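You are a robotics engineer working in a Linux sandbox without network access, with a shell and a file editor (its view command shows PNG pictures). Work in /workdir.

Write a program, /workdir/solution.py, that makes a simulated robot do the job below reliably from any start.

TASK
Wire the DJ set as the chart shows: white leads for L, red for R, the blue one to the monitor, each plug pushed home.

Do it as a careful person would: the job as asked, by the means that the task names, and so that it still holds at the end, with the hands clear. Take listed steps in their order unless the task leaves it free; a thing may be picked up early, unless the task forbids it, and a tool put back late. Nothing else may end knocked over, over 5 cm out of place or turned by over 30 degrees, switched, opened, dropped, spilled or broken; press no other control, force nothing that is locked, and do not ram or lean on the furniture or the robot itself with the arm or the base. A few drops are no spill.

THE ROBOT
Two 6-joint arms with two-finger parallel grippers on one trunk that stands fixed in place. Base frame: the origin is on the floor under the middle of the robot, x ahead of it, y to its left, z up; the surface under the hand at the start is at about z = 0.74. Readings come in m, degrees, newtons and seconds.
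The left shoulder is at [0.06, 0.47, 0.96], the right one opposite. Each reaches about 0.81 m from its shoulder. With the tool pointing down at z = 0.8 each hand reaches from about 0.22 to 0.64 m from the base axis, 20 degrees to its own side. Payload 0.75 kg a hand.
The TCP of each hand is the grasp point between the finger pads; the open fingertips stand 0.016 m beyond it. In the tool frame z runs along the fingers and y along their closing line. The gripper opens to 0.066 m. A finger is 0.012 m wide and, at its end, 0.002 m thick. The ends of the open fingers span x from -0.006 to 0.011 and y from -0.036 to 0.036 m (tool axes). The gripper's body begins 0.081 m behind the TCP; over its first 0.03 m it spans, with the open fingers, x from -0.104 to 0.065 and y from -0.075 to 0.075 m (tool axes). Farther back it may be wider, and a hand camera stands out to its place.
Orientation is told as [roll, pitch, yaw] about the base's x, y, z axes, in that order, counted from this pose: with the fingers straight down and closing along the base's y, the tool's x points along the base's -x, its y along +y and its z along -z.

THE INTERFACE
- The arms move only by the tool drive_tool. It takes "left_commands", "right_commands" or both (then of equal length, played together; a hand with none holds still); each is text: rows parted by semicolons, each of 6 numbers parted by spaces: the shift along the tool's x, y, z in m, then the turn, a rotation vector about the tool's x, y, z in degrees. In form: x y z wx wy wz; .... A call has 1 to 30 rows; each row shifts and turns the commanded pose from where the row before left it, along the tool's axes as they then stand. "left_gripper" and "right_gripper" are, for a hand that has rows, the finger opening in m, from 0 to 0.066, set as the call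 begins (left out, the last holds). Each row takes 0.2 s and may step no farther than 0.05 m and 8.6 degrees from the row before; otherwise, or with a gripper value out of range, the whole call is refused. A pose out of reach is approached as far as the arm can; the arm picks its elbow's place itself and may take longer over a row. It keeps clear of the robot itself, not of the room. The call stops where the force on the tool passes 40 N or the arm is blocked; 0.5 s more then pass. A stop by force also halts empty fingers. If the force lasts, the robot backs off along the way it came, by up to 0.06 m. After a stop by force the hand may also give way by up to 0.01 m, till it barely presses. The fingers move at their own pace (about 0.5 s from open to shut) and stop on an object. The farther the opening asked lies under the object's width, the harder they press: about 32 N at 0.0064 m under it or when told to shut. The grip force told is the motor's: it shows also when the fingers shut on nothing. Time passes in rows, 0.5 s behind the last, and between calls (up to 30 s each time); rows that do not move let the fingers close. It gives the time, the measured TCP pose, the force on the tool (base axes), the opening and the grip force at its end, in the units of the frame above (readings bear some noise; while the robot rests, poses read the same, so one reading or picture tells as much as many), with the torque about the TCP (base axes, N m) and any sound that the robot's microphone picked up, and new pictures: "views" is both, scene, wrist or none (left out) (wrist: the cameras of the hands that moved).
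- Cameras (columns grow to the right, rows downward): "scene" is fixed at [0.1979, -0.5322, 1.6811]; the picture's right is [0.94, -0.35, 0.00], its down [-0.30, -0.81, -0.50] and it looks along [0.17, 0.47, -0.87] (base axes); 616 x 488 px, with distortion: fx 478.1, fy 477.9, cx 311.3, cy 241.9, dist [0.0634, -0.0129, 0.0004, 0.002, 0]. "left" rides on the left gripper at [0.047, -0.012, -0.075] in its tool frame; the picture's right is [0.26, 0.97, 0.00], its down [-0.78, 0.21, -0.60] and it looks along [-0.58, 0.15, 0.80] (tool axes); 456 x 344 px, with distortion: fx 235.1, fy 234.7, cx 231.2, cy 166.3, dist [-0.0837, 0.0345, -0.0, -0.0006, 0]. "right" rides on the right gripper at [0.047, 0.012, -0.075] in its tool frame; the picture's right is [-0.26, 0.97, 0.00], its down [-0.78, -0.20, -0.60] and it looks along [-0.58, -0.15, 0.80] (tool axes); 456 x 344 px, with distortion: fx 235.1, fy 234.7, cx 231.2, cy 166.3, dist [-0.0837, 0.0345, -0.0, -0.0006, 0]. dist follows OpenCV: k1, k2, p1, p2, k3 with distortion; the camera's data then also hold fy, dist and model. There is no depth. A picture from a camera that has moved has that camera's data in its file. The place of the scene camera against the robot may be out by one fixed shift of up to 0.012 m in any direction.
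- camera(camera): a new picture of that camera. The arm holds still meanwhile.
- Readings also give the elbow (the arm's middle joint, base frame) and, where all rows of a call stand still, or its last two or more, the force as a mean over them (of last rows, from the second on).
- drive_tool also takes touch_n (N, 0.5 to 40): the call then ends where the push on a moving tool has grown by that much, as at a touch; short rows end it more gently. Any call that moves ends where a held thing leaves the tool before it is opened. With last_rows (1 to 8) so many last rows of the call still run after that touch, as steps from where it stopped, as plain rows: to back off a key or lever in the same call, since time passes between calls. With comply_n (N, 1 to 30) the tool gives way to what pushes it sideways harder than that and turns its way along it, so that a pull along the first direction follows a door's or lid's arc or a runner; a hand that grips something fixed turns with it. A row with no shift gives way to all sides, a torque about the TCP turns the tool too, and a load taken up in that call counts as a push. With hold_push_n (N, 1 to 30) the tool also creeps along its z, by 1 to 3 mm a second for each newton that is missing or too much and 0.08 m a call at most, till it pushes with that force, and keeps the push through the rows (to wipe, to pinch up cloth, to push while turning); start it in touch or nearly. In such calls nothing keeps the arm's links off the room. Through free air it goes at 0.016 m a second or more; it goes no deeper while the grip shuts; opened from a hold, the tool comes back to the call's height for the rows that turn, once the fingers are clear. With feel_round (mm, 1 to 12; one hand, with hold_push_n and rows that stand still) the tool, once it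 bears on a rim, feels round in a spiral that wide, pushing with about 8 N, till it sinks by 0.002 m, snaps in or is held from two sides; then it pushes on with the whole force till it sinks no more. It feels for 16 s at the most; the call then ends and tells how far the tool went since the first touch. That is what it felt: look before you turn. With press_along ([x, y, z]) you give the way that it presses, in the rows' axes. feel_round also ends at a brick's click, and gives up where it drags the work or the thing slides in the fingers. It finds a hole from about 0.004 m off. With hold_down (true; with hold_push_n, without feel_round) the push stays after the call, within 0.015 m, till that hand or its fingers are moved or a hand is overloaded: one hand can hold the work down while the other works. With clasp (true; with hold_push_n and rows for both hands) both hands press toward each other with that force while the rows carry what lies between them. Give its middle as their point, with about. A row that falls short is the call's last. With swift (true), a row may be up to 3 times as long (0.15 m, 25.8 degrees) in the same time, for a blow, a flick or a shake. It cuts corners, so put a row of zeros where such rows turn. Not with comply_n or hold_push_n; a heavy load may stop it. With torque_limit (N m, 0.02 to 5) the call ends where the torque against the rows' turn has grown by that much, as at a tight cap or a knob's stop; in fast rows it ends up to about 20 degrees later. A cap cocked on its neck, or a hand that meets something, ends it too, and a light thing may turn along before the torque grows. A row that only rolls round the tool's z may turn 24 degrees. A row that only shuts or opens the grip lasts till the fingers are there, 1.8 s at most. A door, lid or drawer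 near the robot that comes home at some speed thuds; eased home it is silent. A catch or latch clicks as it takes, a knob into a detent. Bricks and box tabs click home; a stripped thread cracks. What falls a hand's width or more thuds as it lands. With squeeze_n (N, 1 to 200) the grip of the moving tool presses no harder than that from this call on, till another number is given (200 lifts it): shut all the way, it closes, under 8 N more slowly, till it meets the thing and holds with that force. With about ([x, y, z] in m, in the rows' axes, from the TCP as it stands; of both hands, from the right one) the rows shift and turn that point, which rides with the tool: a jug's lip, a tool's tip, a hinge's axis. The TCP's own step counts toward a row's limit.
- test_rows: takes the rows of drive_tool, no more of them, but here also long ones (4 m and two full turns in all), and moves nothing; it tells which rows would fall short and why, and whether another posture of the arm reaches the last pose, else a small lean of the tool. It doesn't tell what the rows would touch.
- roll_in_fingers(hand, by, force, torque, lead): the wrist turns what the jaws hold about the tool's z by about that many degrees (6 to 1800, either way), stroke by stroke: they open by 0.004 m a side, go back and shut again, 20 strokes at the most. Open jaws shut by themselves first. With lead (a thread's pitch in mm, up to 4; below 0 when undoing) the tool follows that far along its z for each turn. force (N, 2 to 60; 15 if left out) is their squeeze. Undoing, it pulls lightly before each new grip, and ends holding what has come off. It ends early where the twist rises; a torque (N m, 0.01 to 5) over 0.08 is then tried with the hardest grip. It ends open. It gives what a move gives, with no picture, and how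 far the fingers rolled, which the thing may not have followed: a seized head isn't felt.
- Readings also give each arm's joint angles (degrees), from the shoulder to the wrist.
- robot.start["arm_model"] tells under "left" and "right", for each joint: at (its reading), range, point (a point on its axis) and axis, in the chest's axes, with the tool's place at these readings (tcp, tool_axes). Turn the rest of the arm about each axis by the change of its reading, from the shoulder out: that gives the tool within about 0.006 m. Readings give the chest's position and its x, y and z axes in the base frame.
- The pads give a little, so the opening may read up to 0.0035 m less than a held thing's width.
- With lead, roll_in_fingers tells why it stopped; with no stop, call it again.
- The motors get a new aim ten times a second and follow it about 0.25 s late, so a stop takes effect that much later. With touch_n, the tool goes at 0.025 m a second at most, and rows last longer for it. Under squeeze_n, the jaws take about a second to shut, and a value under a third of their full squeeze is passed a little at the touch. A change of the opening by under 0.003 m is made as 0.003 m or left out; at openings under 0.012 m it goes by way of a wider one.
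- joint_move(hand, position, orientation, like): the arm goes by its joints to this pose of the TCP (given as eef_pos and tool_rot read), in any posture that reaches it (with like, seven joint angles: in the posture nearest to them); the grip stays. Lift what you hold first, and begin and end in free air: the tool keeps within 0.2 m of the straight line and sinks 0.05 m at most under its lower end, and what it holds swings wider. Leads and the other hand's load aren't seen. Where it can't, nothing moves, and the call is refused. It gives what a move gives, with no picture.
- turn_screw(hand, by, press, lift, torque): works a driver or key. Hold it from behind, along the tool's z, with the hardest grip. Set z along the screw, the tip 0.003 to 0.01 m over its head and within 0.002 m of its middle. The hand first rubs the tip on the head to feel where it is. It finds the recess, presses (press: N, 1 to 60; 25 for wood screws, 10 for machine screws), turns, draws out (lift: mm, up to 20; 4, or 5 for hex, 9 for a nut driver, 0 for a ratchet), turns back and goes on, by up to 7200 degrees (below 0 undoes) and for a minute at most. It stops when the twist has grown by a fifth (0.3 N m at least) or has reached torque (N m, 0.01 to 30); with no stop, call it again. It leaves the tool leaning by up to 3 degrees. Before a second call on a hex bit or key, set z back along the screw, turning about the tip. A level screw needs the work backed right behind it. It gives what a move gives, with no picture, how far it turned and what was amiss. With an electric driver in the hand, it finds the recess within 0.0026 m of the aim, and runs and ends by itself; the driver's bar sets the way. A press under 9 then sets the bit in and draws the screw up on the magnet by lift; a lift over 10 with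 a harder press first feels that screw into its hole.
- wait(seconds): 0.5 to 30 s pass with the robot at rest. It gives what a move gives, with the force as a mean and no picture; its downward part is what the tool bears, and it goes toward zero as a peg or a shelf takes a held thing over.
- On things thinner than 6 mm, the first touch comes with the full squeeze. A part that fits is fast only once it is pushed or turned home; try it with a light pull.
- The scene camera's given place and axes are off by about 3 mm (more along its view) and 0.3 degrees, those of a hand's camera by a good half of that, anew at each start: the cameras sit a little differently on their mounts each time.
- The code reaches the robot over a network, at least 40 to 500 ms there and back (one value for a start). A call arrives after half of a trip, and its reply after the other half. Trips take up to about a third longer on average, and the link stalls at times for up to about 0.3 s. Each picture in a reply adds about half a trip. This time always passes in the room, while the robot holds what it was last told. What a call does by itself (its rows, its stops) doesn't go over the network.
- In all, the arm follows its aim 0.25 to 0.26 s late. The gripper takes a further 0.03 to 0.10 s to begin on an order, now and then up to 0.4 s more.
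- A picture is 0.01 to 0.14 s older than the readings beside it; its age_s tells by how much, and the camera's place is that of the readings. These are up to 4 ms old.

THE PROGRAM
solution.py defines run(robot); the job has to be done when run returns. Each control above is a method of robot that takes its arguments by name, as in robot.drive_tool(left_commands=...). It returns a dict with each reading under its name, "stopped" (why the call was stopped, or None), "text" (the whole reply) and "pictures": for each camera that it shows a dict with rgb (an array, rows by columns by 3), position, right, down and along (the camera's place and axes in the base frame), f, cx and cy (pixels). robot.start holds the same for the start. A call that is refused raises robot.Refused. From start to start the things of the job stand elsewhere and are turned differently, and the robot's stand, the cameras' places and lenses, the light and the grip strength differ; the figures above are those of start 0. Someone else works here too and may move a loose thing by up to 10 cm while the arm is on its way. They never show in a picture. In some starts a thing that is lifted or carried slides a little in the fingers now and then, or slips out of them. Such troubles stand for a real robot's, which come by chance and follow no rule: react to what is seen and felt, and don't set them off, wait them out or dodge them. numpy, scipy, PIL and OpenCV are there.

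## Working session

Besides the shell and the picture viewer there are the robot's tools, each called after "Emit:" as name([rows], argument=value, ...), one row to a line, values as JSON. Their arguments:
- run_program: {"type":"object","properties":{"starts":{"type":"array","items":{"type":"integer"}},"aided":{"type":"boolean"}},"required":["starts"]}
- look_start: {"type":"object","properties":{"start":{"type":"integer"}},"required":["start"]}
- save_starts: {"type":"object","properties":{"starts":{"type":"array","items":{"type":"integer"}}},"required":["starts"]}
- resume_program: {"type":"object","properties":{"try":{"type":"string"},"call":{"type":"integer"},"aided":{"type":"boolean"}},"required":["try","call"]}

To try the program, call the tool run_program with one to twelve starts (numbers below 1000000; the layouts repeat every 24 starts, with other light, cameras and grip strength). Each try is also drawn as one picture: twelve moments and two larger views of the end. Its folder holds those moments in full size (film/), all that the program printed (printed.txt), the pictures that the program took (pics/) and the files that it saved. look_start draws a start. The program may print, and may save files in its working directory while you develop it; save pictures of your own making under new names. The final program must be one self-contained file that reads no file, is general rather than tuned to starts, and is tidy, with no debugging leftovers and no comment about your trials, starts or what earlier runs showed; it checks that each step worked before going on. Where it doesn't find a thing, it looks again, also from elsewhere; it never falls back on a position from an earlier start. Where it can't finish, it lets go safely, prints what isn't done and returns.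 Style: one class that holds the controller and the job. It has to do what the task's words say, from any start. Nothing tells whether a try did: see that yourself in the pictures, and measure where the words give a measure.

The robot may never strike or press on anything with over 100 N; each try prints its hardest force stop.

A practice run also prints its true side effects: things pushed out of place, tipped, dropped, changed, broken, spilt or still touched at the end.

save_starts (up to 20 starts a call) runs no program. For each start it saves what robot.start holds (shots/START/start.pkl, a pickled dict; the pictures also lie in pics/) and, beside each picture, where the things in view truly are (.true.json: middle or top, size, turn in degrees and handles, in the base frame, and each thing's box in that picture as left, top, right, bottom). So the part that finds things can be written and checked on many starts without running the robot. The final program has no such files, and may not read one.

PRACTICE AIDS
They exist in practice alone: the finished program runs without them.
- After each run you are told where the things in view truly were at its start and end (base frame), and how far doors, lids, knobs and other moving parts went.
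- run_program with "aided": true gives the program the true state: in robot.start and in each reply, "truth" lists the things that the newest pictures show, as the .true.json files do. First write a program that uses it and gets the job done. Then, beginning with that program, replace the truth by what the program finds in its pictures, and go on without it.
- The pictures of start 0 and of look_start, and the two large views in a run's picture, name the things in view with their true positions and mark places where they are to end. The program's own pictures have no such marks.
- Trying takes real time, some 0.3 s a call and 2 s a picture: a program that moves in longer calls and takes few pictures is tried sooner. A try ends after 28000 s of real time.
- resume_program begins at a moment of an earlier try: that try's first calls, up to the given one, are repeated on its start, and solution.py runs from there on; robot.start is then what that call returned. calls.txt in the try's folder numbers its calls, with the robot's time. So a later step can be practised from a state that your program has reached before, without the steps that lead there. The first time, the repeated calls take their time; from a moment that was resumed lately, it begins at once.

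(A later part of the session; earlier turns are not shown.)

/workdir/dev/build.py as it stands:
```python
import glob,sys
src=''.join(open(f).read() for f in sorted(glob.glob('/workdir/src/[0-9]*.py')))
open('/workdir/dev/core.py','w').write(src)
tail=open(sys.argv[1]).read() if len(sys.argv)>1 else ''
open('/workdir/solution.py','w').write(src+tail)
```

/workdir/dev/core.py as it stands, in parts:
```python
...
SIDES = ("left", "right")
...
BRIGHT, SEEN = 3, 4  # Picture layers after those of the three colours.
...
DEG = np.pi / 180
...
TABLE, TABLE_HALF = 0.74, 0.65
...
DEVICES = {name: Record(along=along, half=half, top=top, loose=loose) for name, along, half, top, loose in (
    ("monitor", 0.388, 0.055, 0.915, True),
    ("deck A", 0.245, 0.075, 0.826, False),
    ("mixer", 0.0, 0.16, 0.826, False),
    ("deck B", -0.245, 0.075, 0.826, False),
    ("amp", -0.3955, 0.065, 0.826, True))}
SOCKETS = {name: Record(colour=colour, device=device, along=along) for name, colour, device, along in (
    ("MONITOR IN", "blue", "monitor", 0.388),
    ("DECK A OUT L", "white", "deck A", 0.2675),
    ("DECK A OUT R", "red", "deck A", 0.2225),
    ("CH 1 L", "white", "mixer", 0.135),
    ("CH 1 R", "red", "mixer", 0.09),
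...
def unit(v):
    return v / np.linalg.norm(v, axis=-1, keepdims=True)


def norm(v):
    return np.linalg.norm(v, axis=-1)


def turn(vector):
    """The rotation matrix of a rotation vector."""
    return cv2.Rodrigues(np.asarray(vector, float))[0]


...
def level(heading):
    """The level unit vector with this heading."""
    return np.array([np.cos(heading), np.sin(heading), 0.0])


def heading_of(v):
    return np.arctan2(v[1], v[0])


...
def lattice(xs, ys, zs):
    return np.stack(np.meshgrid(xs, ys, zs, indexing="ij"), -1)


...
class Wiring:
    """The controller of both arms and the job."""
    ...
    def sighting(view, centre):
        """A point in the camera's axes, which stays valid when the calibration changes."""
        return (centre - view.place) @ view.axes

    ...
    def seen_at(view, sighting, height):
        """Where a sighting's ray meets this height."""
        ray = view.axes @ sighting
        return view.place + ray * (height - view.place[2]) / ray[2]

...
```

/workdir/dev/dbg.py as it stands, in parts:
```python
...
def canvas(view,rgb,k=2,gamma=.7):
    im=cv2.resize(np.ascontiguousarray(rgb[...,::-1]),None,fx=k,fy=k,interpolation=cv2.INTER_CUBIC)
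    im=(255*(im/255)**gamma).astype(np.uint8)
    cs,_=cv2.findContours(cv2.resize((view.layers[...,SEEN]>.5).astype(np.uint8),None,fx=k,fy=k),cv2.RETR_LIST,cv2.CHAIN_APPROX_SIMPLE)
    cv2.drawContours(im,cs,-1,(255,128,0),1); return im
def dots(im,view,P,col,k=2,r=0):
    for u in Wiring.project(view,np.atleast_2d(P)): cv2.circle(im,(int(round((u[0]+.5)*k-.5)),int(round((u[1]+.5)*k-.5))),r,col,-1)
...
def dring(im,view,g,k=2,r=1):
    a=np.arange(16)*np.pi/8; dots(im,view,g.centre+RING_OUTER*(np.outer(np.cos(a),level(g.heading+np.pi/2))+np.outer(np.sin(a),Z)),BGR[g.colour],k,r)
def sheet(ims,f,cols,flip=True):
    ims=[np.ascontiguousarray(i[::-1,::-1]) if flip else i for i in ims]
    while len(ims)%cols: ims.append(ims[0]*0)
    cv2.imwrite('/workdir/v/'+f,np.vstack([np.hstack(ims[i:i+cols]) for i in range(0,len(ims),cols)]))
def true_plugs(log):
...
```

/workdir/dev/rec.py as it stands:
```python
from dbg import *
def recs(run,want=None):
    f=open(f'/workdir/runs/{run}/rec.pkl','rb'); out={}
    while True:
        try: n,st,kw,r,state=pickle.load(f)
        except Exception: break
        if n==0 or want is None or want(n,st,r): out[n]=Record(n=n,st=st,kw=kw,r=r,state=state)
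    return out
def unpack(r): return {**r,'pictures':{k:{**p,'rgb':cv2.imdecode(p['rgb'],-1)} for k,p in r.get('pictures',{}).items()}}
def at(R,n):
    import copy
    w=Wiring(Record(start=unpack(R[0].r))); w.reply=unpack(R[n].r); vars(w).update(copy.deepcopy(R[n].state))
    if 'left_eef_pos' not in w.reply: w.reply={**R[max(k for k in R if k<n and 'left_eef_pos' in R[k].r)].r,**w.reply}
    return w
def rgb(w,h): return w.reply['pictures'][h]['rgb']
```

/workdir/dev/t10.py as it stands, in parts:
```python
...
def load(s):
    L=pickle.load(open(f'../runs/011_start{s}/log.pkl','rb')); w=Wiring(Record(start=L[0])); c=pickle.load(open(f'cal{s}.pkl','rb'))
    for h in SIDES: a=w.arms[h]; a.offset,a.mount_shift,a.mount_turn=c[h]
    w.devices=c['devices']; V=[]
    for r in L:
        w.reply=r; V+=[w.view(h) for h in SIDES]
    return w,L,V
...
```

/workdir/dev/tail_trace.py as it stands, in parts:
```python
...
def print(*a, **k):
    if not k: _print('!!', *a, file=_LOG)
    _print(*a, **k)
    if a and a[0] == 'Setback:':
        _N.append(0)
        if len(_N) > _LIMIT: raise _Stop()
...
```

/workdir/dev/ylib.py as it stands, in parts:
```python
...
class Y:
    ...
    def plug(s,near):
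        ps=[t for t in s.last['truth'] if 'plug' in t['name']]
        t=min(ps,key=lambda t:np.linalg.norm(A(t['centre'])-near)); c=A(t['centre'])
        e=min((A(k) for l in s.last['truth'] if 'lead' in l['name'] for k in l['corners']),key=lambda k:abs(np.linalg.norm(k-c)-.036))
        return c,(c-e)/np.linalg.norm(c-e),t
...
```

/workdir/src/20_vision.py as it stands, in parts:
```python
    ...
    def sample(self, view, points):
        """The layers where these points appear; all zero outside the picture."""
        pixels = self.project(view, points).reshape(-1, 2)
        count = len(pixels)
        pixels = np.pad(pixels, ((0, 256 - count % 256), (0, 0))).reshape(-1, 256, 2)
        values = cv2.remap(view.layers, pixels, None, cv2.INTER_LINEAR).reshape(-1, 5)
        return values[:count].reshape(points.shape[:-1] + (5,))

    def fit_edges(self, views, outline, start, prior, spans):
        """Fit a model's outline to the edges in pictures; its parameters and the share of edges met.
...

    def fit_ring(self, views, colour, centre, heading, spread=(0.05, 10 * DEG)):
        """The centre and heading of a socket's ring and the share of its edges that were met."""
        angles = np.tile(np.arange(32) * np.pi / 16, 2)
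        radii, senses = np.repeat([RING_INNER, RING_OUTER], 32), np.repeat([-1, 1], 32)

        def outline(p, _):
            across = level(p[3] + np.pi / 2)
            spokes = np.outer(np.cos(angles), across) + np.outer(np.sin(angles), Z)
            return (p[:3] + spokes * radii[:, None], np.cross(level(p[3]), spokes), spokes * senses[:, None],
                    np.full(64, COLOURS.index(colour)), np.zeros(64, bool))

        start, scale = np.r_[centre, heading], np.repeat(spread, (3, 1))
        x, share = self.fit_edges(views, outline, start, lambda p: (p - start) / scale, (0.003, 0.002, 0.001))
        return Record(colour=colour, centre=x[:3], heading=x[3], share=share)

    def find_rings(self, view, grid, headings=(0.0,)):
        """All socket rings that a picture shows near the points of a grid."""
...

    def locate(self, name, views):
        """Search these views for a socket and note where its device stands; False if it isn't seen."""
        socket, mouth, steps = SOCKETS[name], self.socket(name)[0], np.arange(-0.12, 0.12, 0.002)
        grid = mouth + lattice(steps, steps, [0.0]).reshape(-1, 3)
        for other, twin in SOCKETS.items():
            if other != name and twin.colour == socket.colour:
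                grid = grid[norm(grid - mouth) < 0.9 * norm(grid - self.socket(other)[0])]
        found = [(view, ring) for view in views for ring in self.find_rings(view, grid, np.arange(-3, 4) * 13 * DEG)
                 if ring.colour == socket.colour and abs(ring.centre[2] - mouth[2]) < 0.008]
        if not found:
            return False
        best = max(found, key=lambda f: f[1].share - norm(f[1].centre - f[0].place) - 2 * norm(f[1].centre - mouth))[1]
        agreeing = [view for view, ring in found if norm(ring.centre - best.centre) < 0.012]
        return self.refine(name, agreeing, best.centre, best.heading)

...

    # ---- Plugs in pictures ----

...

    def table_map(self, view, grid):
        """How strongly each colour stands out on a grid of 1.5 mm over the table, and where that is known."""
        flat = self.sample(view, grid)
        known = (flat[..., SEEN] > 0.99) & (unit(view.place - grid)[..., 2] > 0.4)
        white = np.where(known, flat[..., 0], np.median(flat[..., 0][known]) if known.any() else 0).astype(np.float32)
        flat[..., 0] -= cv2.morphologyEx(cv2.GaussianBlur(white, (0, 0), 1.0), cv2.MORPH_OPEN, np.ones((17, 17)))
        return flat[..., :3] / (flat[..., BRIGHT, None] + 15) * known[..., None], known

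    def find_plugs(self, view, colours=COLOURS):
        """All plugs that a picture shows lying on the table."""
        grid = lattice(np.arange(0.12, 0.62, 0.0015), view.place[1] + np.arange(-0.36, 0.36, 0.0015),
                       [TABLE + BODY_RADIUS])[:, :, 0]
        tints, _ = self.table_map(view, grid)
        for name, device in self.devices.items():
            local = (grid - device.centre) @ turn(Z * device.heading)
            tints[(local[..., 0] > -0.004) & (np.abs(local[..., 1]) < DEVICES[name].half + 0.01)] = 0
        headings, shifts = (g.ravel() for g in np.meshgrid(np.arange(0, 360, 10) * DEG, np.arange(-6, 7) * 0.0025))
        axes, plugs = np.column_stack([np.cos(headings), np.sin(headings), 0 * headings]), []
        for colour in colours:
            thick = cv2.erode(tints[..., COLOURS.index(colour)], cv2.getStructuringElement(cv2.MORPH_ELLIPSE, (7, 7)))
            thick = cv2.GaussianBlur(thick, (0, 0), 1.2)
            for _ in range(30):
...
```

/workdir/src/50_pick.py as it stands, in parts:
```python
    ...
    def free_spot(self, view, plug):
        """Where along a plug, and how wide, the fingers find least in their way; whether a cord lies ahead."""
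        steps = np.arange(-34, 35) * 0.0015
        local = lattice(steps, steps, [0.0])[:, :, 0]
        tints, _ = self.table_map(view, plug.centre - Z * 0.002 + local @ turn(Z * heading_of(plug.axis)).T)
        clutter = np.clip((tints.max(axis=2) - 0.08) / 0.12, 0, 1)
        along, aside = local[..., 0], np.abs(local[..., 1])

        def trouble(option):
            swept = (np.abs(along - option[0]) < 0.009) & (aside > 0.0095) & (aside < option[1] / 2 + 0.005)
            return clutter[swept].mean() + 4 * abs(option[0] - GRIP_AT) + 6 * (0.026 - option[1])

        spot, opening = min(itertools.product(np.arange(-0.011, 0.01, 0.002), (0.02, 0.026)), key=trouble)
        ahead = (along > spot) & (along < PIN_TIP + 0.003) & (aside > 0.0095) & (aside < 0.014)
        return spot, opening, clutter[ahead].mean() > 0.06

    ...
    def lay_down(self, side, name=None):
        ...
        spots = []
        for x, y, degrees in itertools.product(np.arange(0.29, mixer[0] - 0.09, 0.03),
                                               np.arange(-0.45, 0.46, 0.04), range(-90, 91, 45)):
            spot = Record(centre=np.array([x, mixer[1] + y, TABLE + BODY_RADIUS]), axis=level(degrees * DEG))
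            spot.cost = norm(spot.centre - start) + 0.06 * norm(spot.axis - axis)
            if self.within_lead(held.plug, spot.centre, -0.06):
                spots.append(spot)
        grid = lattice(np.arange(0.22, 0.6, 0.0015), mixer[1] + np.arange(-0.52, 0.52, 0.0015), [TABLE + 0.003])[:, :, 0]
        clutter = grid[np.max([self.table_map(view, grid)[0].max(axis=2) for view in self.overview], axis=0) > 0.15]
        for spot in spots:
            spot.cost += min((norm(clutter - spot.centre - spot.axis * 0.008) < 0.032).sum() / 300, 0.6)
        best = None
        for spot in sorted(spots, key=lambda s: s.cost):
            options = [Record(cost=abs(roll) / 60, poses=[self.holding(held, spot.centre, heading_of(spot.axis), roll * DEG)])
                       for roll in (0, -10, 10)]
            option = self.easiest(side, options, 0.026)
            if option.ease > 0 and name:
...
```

View /workdir/v/a.png

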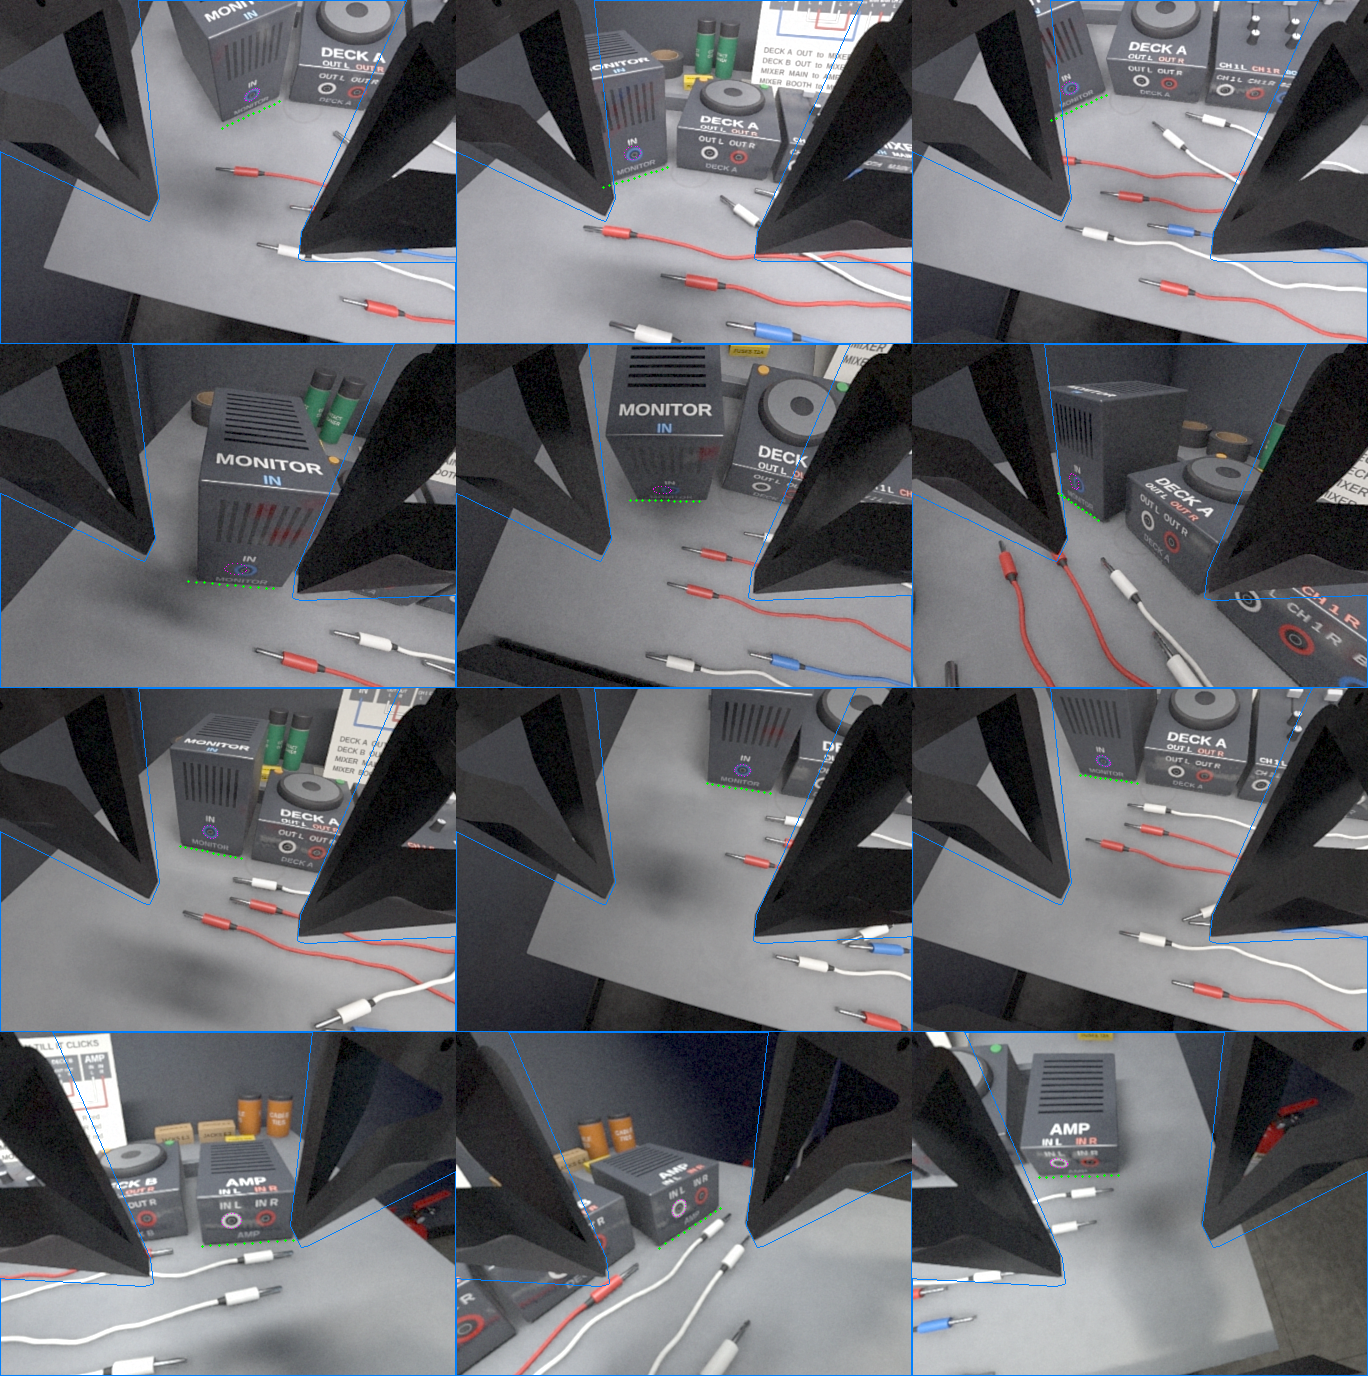

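```bash
cd /workdir/src; python3 - <<'E'
import re
s=open('20_vision.py').read()
a=s.index('    def locate(self, name, views):'); b=s.index('    # ---- Plugs in pictures ----')
new='''    def foot_heading(self, name, views):
        """The heading of a socket's device, from the line where its dark face stands on the table."""
        socket, headings = SOCKETS[name], np.arange(-45, 46) * DEG
        device = DEVICES[socket.device]
        line = lattice(np.arange(-10, 11) * 0.001, np.linspace(-0.9, 0.9, 25) * device.half, [0.0])[:, :, 0]
        line[..., 1] += device.along - socket.along
        foot = np.array([line @ turn(Z * h).T for h in headings]) + np.r_[self.socket(name)[0][:2], TABLE]
        score = np.zeros(len(headings))
        for view in views:
            sight = unit(foot - view.place)
            step = unit(Z - sight * sight[..., 2:]) * norm(foot - view.place)[..., None] * 1.2 / view.focal[0]
            table, face = self.sample(view, foot - step), self.sample(view, foot + step)
            fall = (table - face)[..., BRIGHT] / (table[..., BRIGHT] + 15) * (np.minimum(table, face)[..., SEEN] > 0.99)
            score += np.clip(fall, -0.1, 0.35).mean(axis=2).max(axis=1)**3
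        return headings[score.argmax()]

    def search(self, name, views, reach, headings):
        """Look for a socket this far round its known place and note where it is; the views that show it."""
        socket, mouth, steps = SOCKETS[name], self.socket(name)[0], np.arange(-reach, reach, 0.002)
        grid = mouth + lattice(steps, steps, [0.0]).reshape(-1, 3)
        for other, twin in SOCKETS.items():
            if other != name and twin.colour == socket.colour:
                grid = grid[norm(grid - mouth) < 0.9 * norm(grid - self.socket(other)[0])]
        found = [(view, self.seen_at(view, self.sighting(view, ring.centre), mouth[2]), ring.share)
                 for view in views for ring in self.find_rings(view, grid, headings)
                 if ring.colour == socket.colour and abs(ring.centre[2] - mouth[2]) < 0.008]
        if found:
            best = max(found, key=lambda f: f[2] - norm(f[1] - f[0].place) - 2 * norm(f[1] - mouth))[1]
            self.devices[socket.device].centre += best - mouth
        return [view for view, centre, _ in found if norm(centre - best) < 0.012]

    def locate(self, name, views):
        """Find in wide views where a socket's device stands and how it is turned; False if it isn't seen."""
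        showing = self.search(name, views, 0.12, np.arange(-3, 4) * 13 * DEG)
        if showing:
            device, mouth = self.devices[SOCKETS[name].device], self.socket(name)[0]
            device.heading = self.foot_heading(name, [view for view in views if norm(view.place - mouth) < 0.42])
            device.centre += mouth - self.socket(name)[0]
        return bool(showing) and self.refine(name, showing, 0.001)

    def refine(self, name, views, rise=0.004, shift=0.0):
        """Fit a socket's ring, which may be this much higher, and note where it is; False if it doesn't fit."""
        mouth, inward = self.socket(name)
        ring = self.fit_ring(views, SOCKETS[name].colour, mouth + inward * shift, heading_of(inward),
                             (0.01, 0.01, rise, 0.001))
        if ring.share > 0.5:
            self.devices[SOCKETS[name].device].centre += ring.centre - mouth
        return ring.share > 0.5

'''
s=s[:a]+new+s[b:]
s=s.replace("def fit_ring(self, views, colour, centre, heading, spread=(0.05, 10 * DEG)):","def fit_ring(self, views, colour, centre, heading, spread=(0.05, 0.05, 0.05, 10 * DEG)):")
s=s.replace("""        start, scale = np.r_[centre, heading], np.repeat(spread, (3, 1))
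        x, share = self.fit_edges(views, outline, start, lambda p: (p - start) / scale, (0.003, 0.002, 0.001))""","""        start = np.r_[centre, heading]
        x, share = self.fit_edges(views, outline, start, lambda p: (p - start) / spread, (0.003, 0.002, 0.001))""")
open('20_vision.py','w').write(s)
E
cd ../dev; python3 build.py tail_trace.py; cat > t12.py <<'E'
from dbg import *
import sys
ims=[]
for s in (2,3,6,8,11,12,16,18,19,23):
    L=pickle.load(open(f'../runs/011_start{s}/log.pkl','rb')); w=Wiring(Record(start=L[0])); C=pickle.load(open(f'cal{s}.pkl','rb'))
    for h in SIDES: a=w.arms[h]; a.offset,a.mount_shift,a.mount_turn=C[h]
    w.devices={name:Record(centre=np.mean([p for p,k in zip(C['places'],SOCKETS.values()) if k.device==name],axis=0),heading=0.0) for name in DEVICES}
    V=[]
    for r in L:
        w.reply=r
        for h in SIDES: V.append(w.view(h)); V[-1].rgb=r['pictures'][h]['rgb']
    M=w.devices['mixer'].centre.copy(); out=[]
    for name in ('MONITOR IN','DECK A OUT L','MAIN L','DECK B OUT L','AMP IN L'):
        t=time.time(); ok=w.locate(name,V); n=SOCKETS[name].device; d=w.devices[n]; D=DEVICES[n]
        out.append(f"{n} {int(ok)} {((d.centre-M-Y*D.along)*1000).round()} {d.heading/DEG:.0f}")
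        if (s,name) in ((23,'MONITOR IN'),(12,'MONITOR IN'),(19,'MONITOR IN')):
            P=d.centre*[1,1,0]+Z*TABLE+np.outer(np.linspace(-D.half,D.half,12),level(d.heading+np.pi/2))
            for v in sorted(V,key=lambda v:norm(v.place-d.centre)-w.sample(v,np.vstack([P,d.centre]))[:,SEEN].mean())[:3]:
                im=canvas(v,v.rgb,1,.6); dots(im,v,P,(0,255,0),1,1); dring(im,v,Record(centre=w.socket(name)[0],heading=d.heading,colour='blue'),1,0); ims.append(im)
    print(s,*out,'t%.1f'%(time.time()-t))
sheet(ims,'a.png',3)
E
OMP_NUM_THREADS=1 python3 t12.py
```

```text
2 monitor 1 [-6.  3.  0.] 0 deck A 1 [-1. -0.  0.] 0 mixer 1 [ 1.  0. -1.] 0 deck B 1 [ 1.  0. -0.] 0 amp 1 [2. 1. 0.] 1 t0.3
3 monitor 1 [-0.  2. -0.] 0 deck A 1 [ 0. -0. -0.] 0 mixer 1 [ 0.  0. -0.] 0 deck B 1 [ 0.  0. -0.] 0 amp 1 [-33.  -6.  -0.] -6 t0.4
6 monitor 1 [3. 2. 0.] -1 deck A 1 [ 2. -0. -0.] 0 mixer 1 [-0.  0. -0.] 0 deck B 1 [-2. -0. -0.] -1 amp 1 [-4. -1.  0.] 0 t0.3
8 monitor 1 [-2.  2.  0.] 1 deck A 1 [-1. -0.  0.] 0 mixer 1 [ 0. -0. -1.] 0 deck B 1 [ 2.  0. -0.] 0 amp 1 [-20.  -1.   0.] -5 t0.3
11 monitor 1 [-52.   5.  -0.] -1 deck A 1 [ 2. -1. -0.] -1 mixer 1 [ 0.  0. -0.] -1 deck B 1 [-1. -0. -0.] 0 amp 1 [-3.  0.  0.] 0 t0.3
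12 monitor 1 [-47.  10.   0.] 13 deck A 1 [-10.   6.   0.] -1 mixer 1 [0. 0. 0.] 1 deck B 1 [ 2.  1. -1.] 0 amp 1 [3. 2. 0.] 1 t0.4
16 monitor 1 [-37.   5.   0.] 1 deck A 1 [ 1.  0. -0.] 0 mixer 1 [-0. -0. -0.] 0 deck B 1 [1. 0. 0.] 0 amp 1 [3. 1. 0.] 0 t0.3
18 monitor 0 [2. 2. 0.] 0 deck A 1 [ 1. -0.  0.] -1 mixer 1 [ 0. -0. -0.] 0 deck B 1 [-1.  0. -0.] -1 amp 1 [ 0.  1. -0.] 1 t0.3
19 monitor 1 [-9.  7.  0.] 10 deck A 1 [ 1.  0. -1.] 0 mixer 1 [-0.  0.  0.] 0 deck B 1 [ 1. -0. -0.] 1 amp 1 [1. 1. 0.] 0 t0.3
23 monitor 1 [-26.  -9.   0.] 37 deck A 1 [ 1. -0. -0.] -1 mixer 1 [ 0.  0. -0.] 0 deck B 1 [-2. -0. -0.] -1 amp 1 [-25.  -0.   1.] -5 t0.3
```

View /workdir/v/a.png

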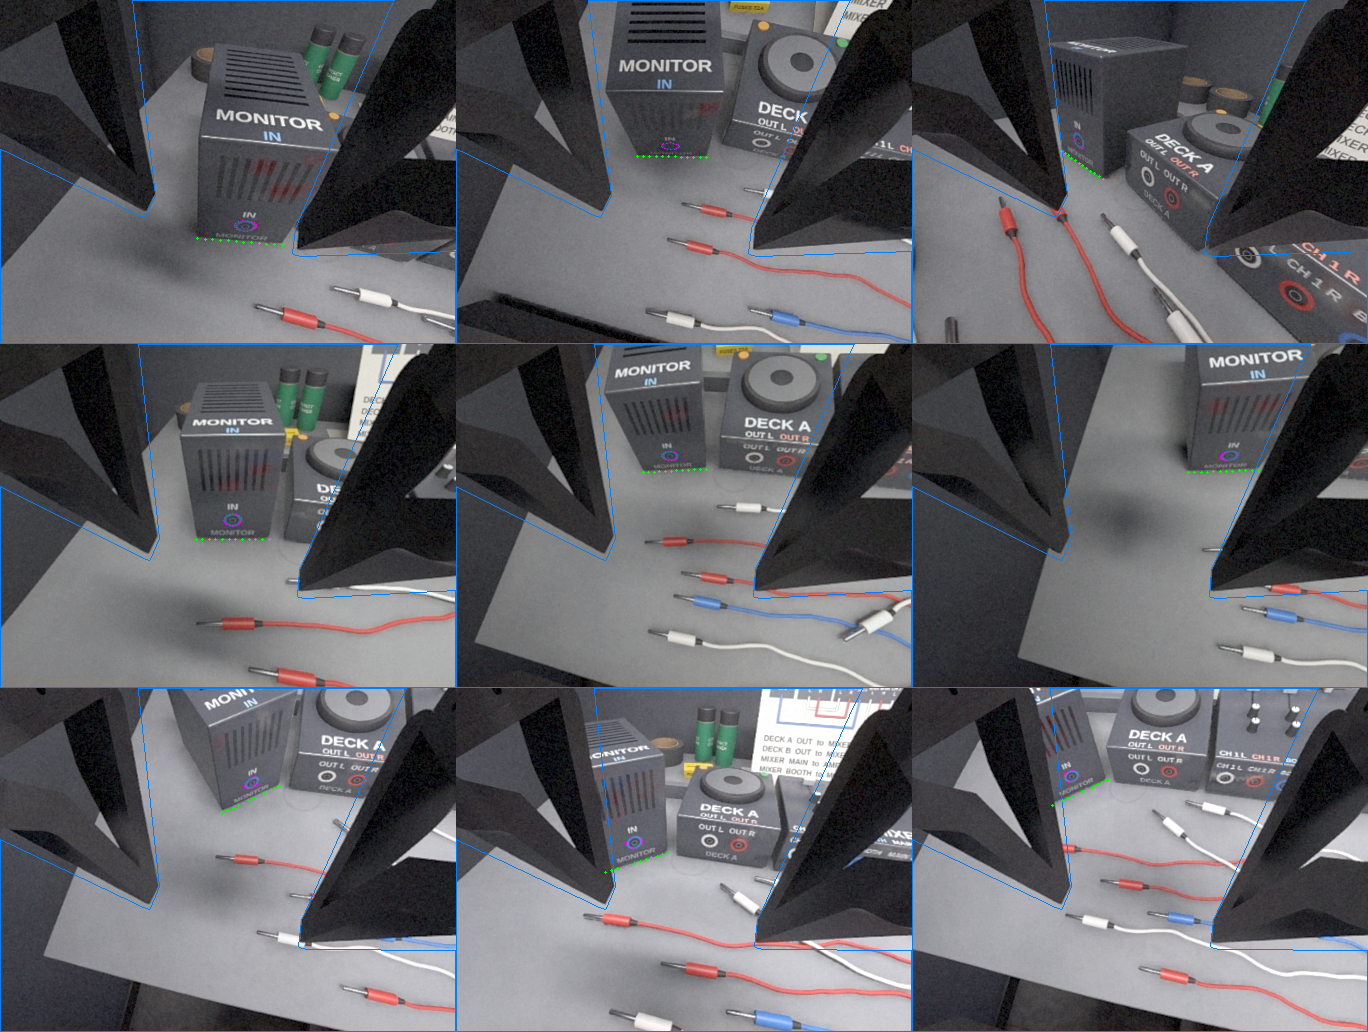

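```bash
cd /workdir/dev; cat a9.py; sed -i 's/abs(ring.centre\[2\] - mouth\[2\]) < 0.008\]/abs(ring.centre[2] - mouth[2]) < 0.014]/' ../src/20_vision.py
```

```text
from rec import *
ims=[]
for run in ('013_start0','013_start2','013_start5'):
    R=recs(run,lambda n,st,r: st.startswith('pick'))
    for n in sorted(R)[1:]:
        if not(R[n].st=='pick>travel>move' and R[n].r.get('pictures') and n+1 in R): continue
        h=list(R[n].r['pictures'])[0]; w=at(R,n); v=w.view(h); vars(w).update(R[n+1].state)
        p=min((p for p in w.plugs if p.centre is not None),key=lambda p:norm(p.centre-w.pose(h)[0]-p.axis*.02+Z*.08))
        steps = np.arange(-34, 35) * 0.0015; local = lattice(steps, steps, [0.0])[:, :, 0]
        t,_=w.table_map(v, p.centre - Z * 0.002 + local @ turn(Z * heading_of(p.axis)).T)
        cl=np.clip((t.max(axis=2) - 0.08) / 0.12, 0, 1)
        im=canvas(v,rgb(w,h),1)[::-1,::-1][60:,90:370].copy(); m=cv2.resize((cl[::-1,::-1]*255).astype(np.uint8),None,fx=1.5,fy=1.5); im[:m.shape[0],:m.shape[1]]=m[...,None]
        o=w.free_spot(v,p); cv2.putText(im,f'{run[-1]} {n} {o[0]*1000:.0f} {o[1]*1000:.0f} {o[2]}',(110,15),0,.5,(0,255,255)); ims.append(im)
sheet(ims,'a2.png',6,False)
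```

```bash
cd /workdir/src; python3 - <<'E'
s=open('20_vision.py').read()
a=s.index('    def table_map(self, view, grid):'); b=s.index('    def find_plugs(')
s=s[:a]+'''    def table_map(self, view, grid, width=17):
        """How strongly each colour stands out on a grid of 1.5 mm over the table; white if under this width."""
        flat = self.sample(view, grid)
        known = (flat[..., SEEN] > 0.99) & (unit(view.place - grid)[..., 2] > 0.4)
        white = np.where(known, flat[..., 0], np.median(flat[..., 0][known]) if known.any() else 0)
        white = cv2.GaussianBlur(white.astype(np.float32), (0, 0), 1.0)
        flat[..., 0] -= cv2.morphologyEx(white, cv2.MORPH_OPEN, np.ones((width, width)))
        return flat[..., :3] / (flat[..., BRIGHT, None] + 15) * known[..., None]

    def clutter(self, view, grid):
        """How surely a cord or a plug lies on each cell of such a grid, from 0 to 1."""
        tints = np.maximum(self.table_map(view, grid, 7), self.table_map(view, grid) - 0.22).max(axis=2)
        return np.clip((tints - 0.1) / 0.12, 0, 1)

'''+s[b:]
s=s.replace("tints, _ = self.table_map(view, grid)\n","tints = self.table_map(view, grid)\n")
open('20_vision.py','w').write(s)
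s=open('50_pick.py').read()
s=s.replace('''        tints, _ = self.table_map(view, plug.centre - Z * 0.002 + local @ turn(Z * heading_of(plug.axis)).T)
        clutter = np.clip((tints.max(axis=2) - 0.08) / 0.12, 0, 1)
''','''        clutter = self.clutter(view, plug.centre - Z * 0.002 + local @ turn(Z * heading_of(plug.axis)).T)
''')
s=s.replace("clutter = grid[np.max([self.table_map(view, grid)[0].max(axis=2) for view in self.overview], axis=0) > 0.15]","clutter = grid[np.max([self.clutter(view, grid) for view in self.overview], axis=0) > 0.5]")
open('50_pick.py','w').write(s)
s=open('../dev/a9.py').read()
s=s.replace("t,_=w.table_map(","cl=w.clutter(").replace("        cl=np.clip((t.max(axis=2) - 0.08) / 0.12, 0, 1)\n","")
open('../dev/a9.py','w').write(s)
E
cd ../dev; python3 build.py tail_trace.py; OMP_NUM_THREADS=1 python3 a9.py
```

```text
(no output)
```

View /workdir/v/a2.png

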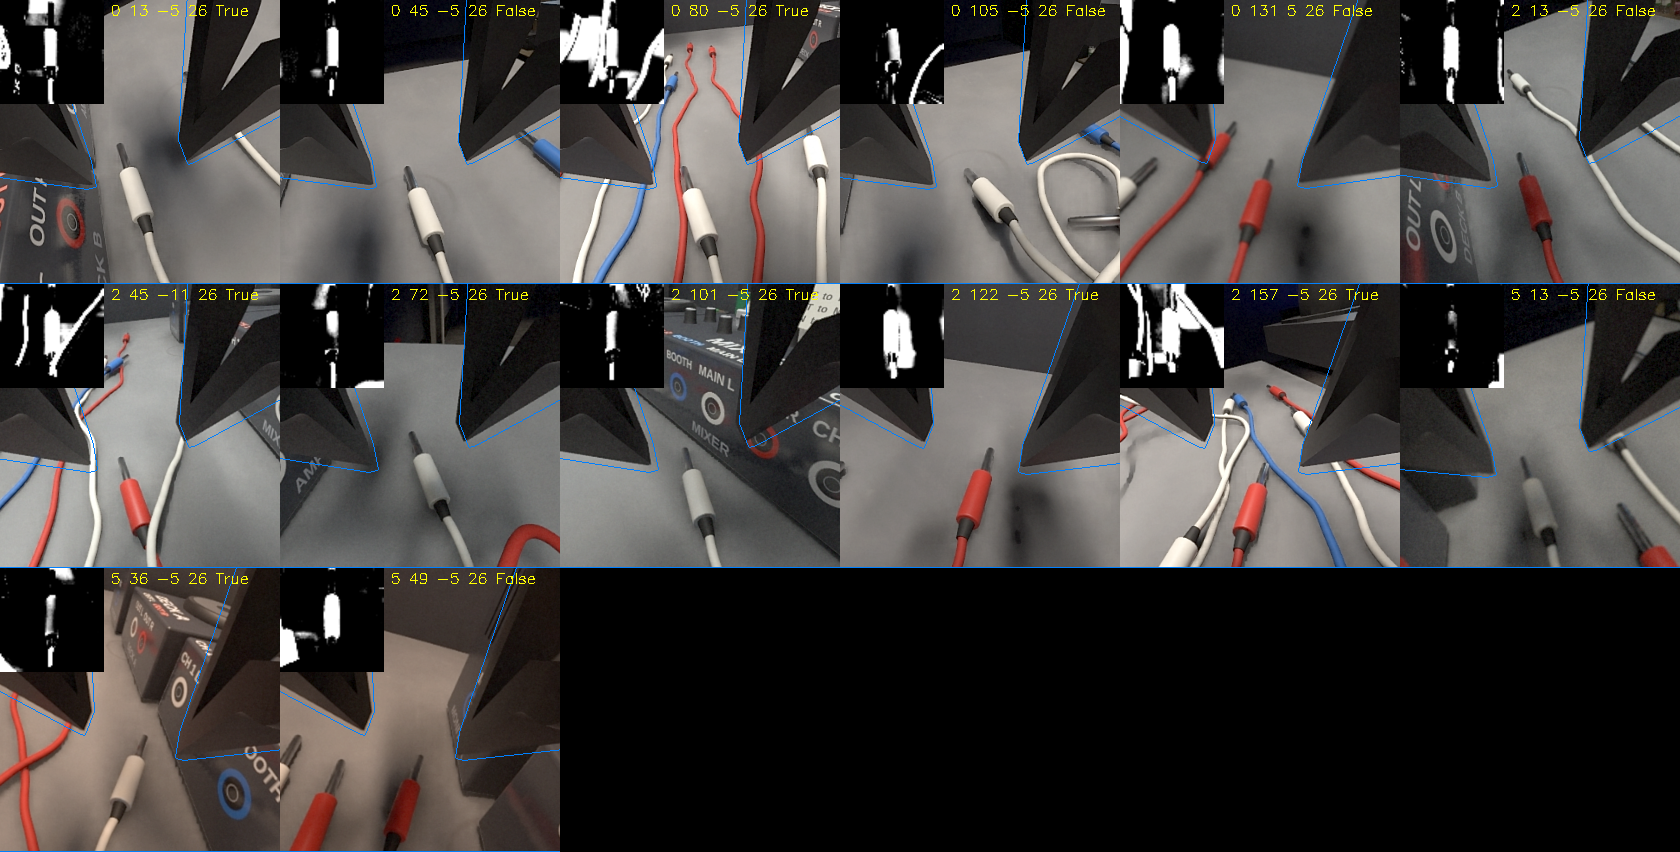

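```bash
cd /workdir/src; python3 - <<'E'
s=open('20_vision.py').read()
a=s.index('    def table_map(self, view, grid'); b=s.index('    def find_plugs(')
s=s[:a]+'''    def table_map(self, view, grid):
        """How strongly each colour stands out on a grid of 1.5 mm over the table."""
        flat = self.sample(view, grid)
        known = (flat[..., SEEN] > 0.99) & (unit(view.place - grid)[..., 2] > 0.4)
        white = np.where(known, flat[..., 0], np.median(flat[..., 0][known]) if known.any() else 0)
        white = cv2.GaussianBlur(white.clip(0, 255).astype(np.uint8), (0, 0), 1.0)
        flat[..., 0] -= np.maximum(cv2.morphologyEx(white, cv2.MORPH_OPEN, np.ones((17, 17))), cv2.medianBlur(white, 35))
        return flat[..., :3] / (flat[..., BRIGHT, None] + 15) * known[..., None]

    def clutter(self, view, grid):
        """How surely a cord or a plug lies on each cell of such a grid, from 0 to 1."""
        return np.clip((self.table_map(view, grid).max(axis=2) - 0.13) / 0.1, 0, 1)

'''+s[b:]
open('20_vision.py','w').write(s)
E
cd ../dev; cp core.py core_old.py; python3 build.py tail_trace.py; export OMP_NUM_THREADS=1; python3 a9.py; cat > t13.py <<'E'
from dbg import *
import core_old
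tot=np.zeros((2,3),int)
for s in (2,3,6,8,11,12,16,18,19,23):
    L=pickle.load(open(f'../runs/011_start{s}/log.pkl','rb')); C=pickle.load(open(f'cal{s}.pkl','rb')); T=true_plugs(L); row=[]
    for i,W in enumerate((core_old.Wiring,Wiring)):
        w=W(Record(start=L[0]))
        for h in SIDES: a=w.arms[h]; a.offset,a.mount_shift,a.mount_turn=C[h]
        w.devices=C['devices']; n=np.zeros(3,int)
        for r in L[-4:]:
            w.reply=r
            for h in SIDES:
                for p in w.find_plugs(w.view(h),['white']):
                    t=min(T,key=lambda t:norm(t.centre-p.centre)); ok=norm(t.centre-p.centre)<.016 and t.colour=='white'
                    n[0 if ok and t.axis@p.axis>.9 else 1 if ok else 2]+=1
        tot[i]+=n; row.append(n)
    print(s,*row)
print(tot)
E
python3 t13.py
```

```text
2 [12  0  0] [12  0  0]
3 [ 9  0 16] [9 0 9]
6 [9 1 6] [9 0 7]
8 [7 0 6] [7 0 5]
11 [14  0  7] [14  0  1]
12 [11  1 10] [11  1  6]
16 [5 0 7] [5 0 6]
18 [ 4  2 11] [4 2 8]
19 [ 8  0 19] [8 0 9]
23 [12  0  4] [12  0  2]
[[91  4 86]
 [91  3 53]]
```

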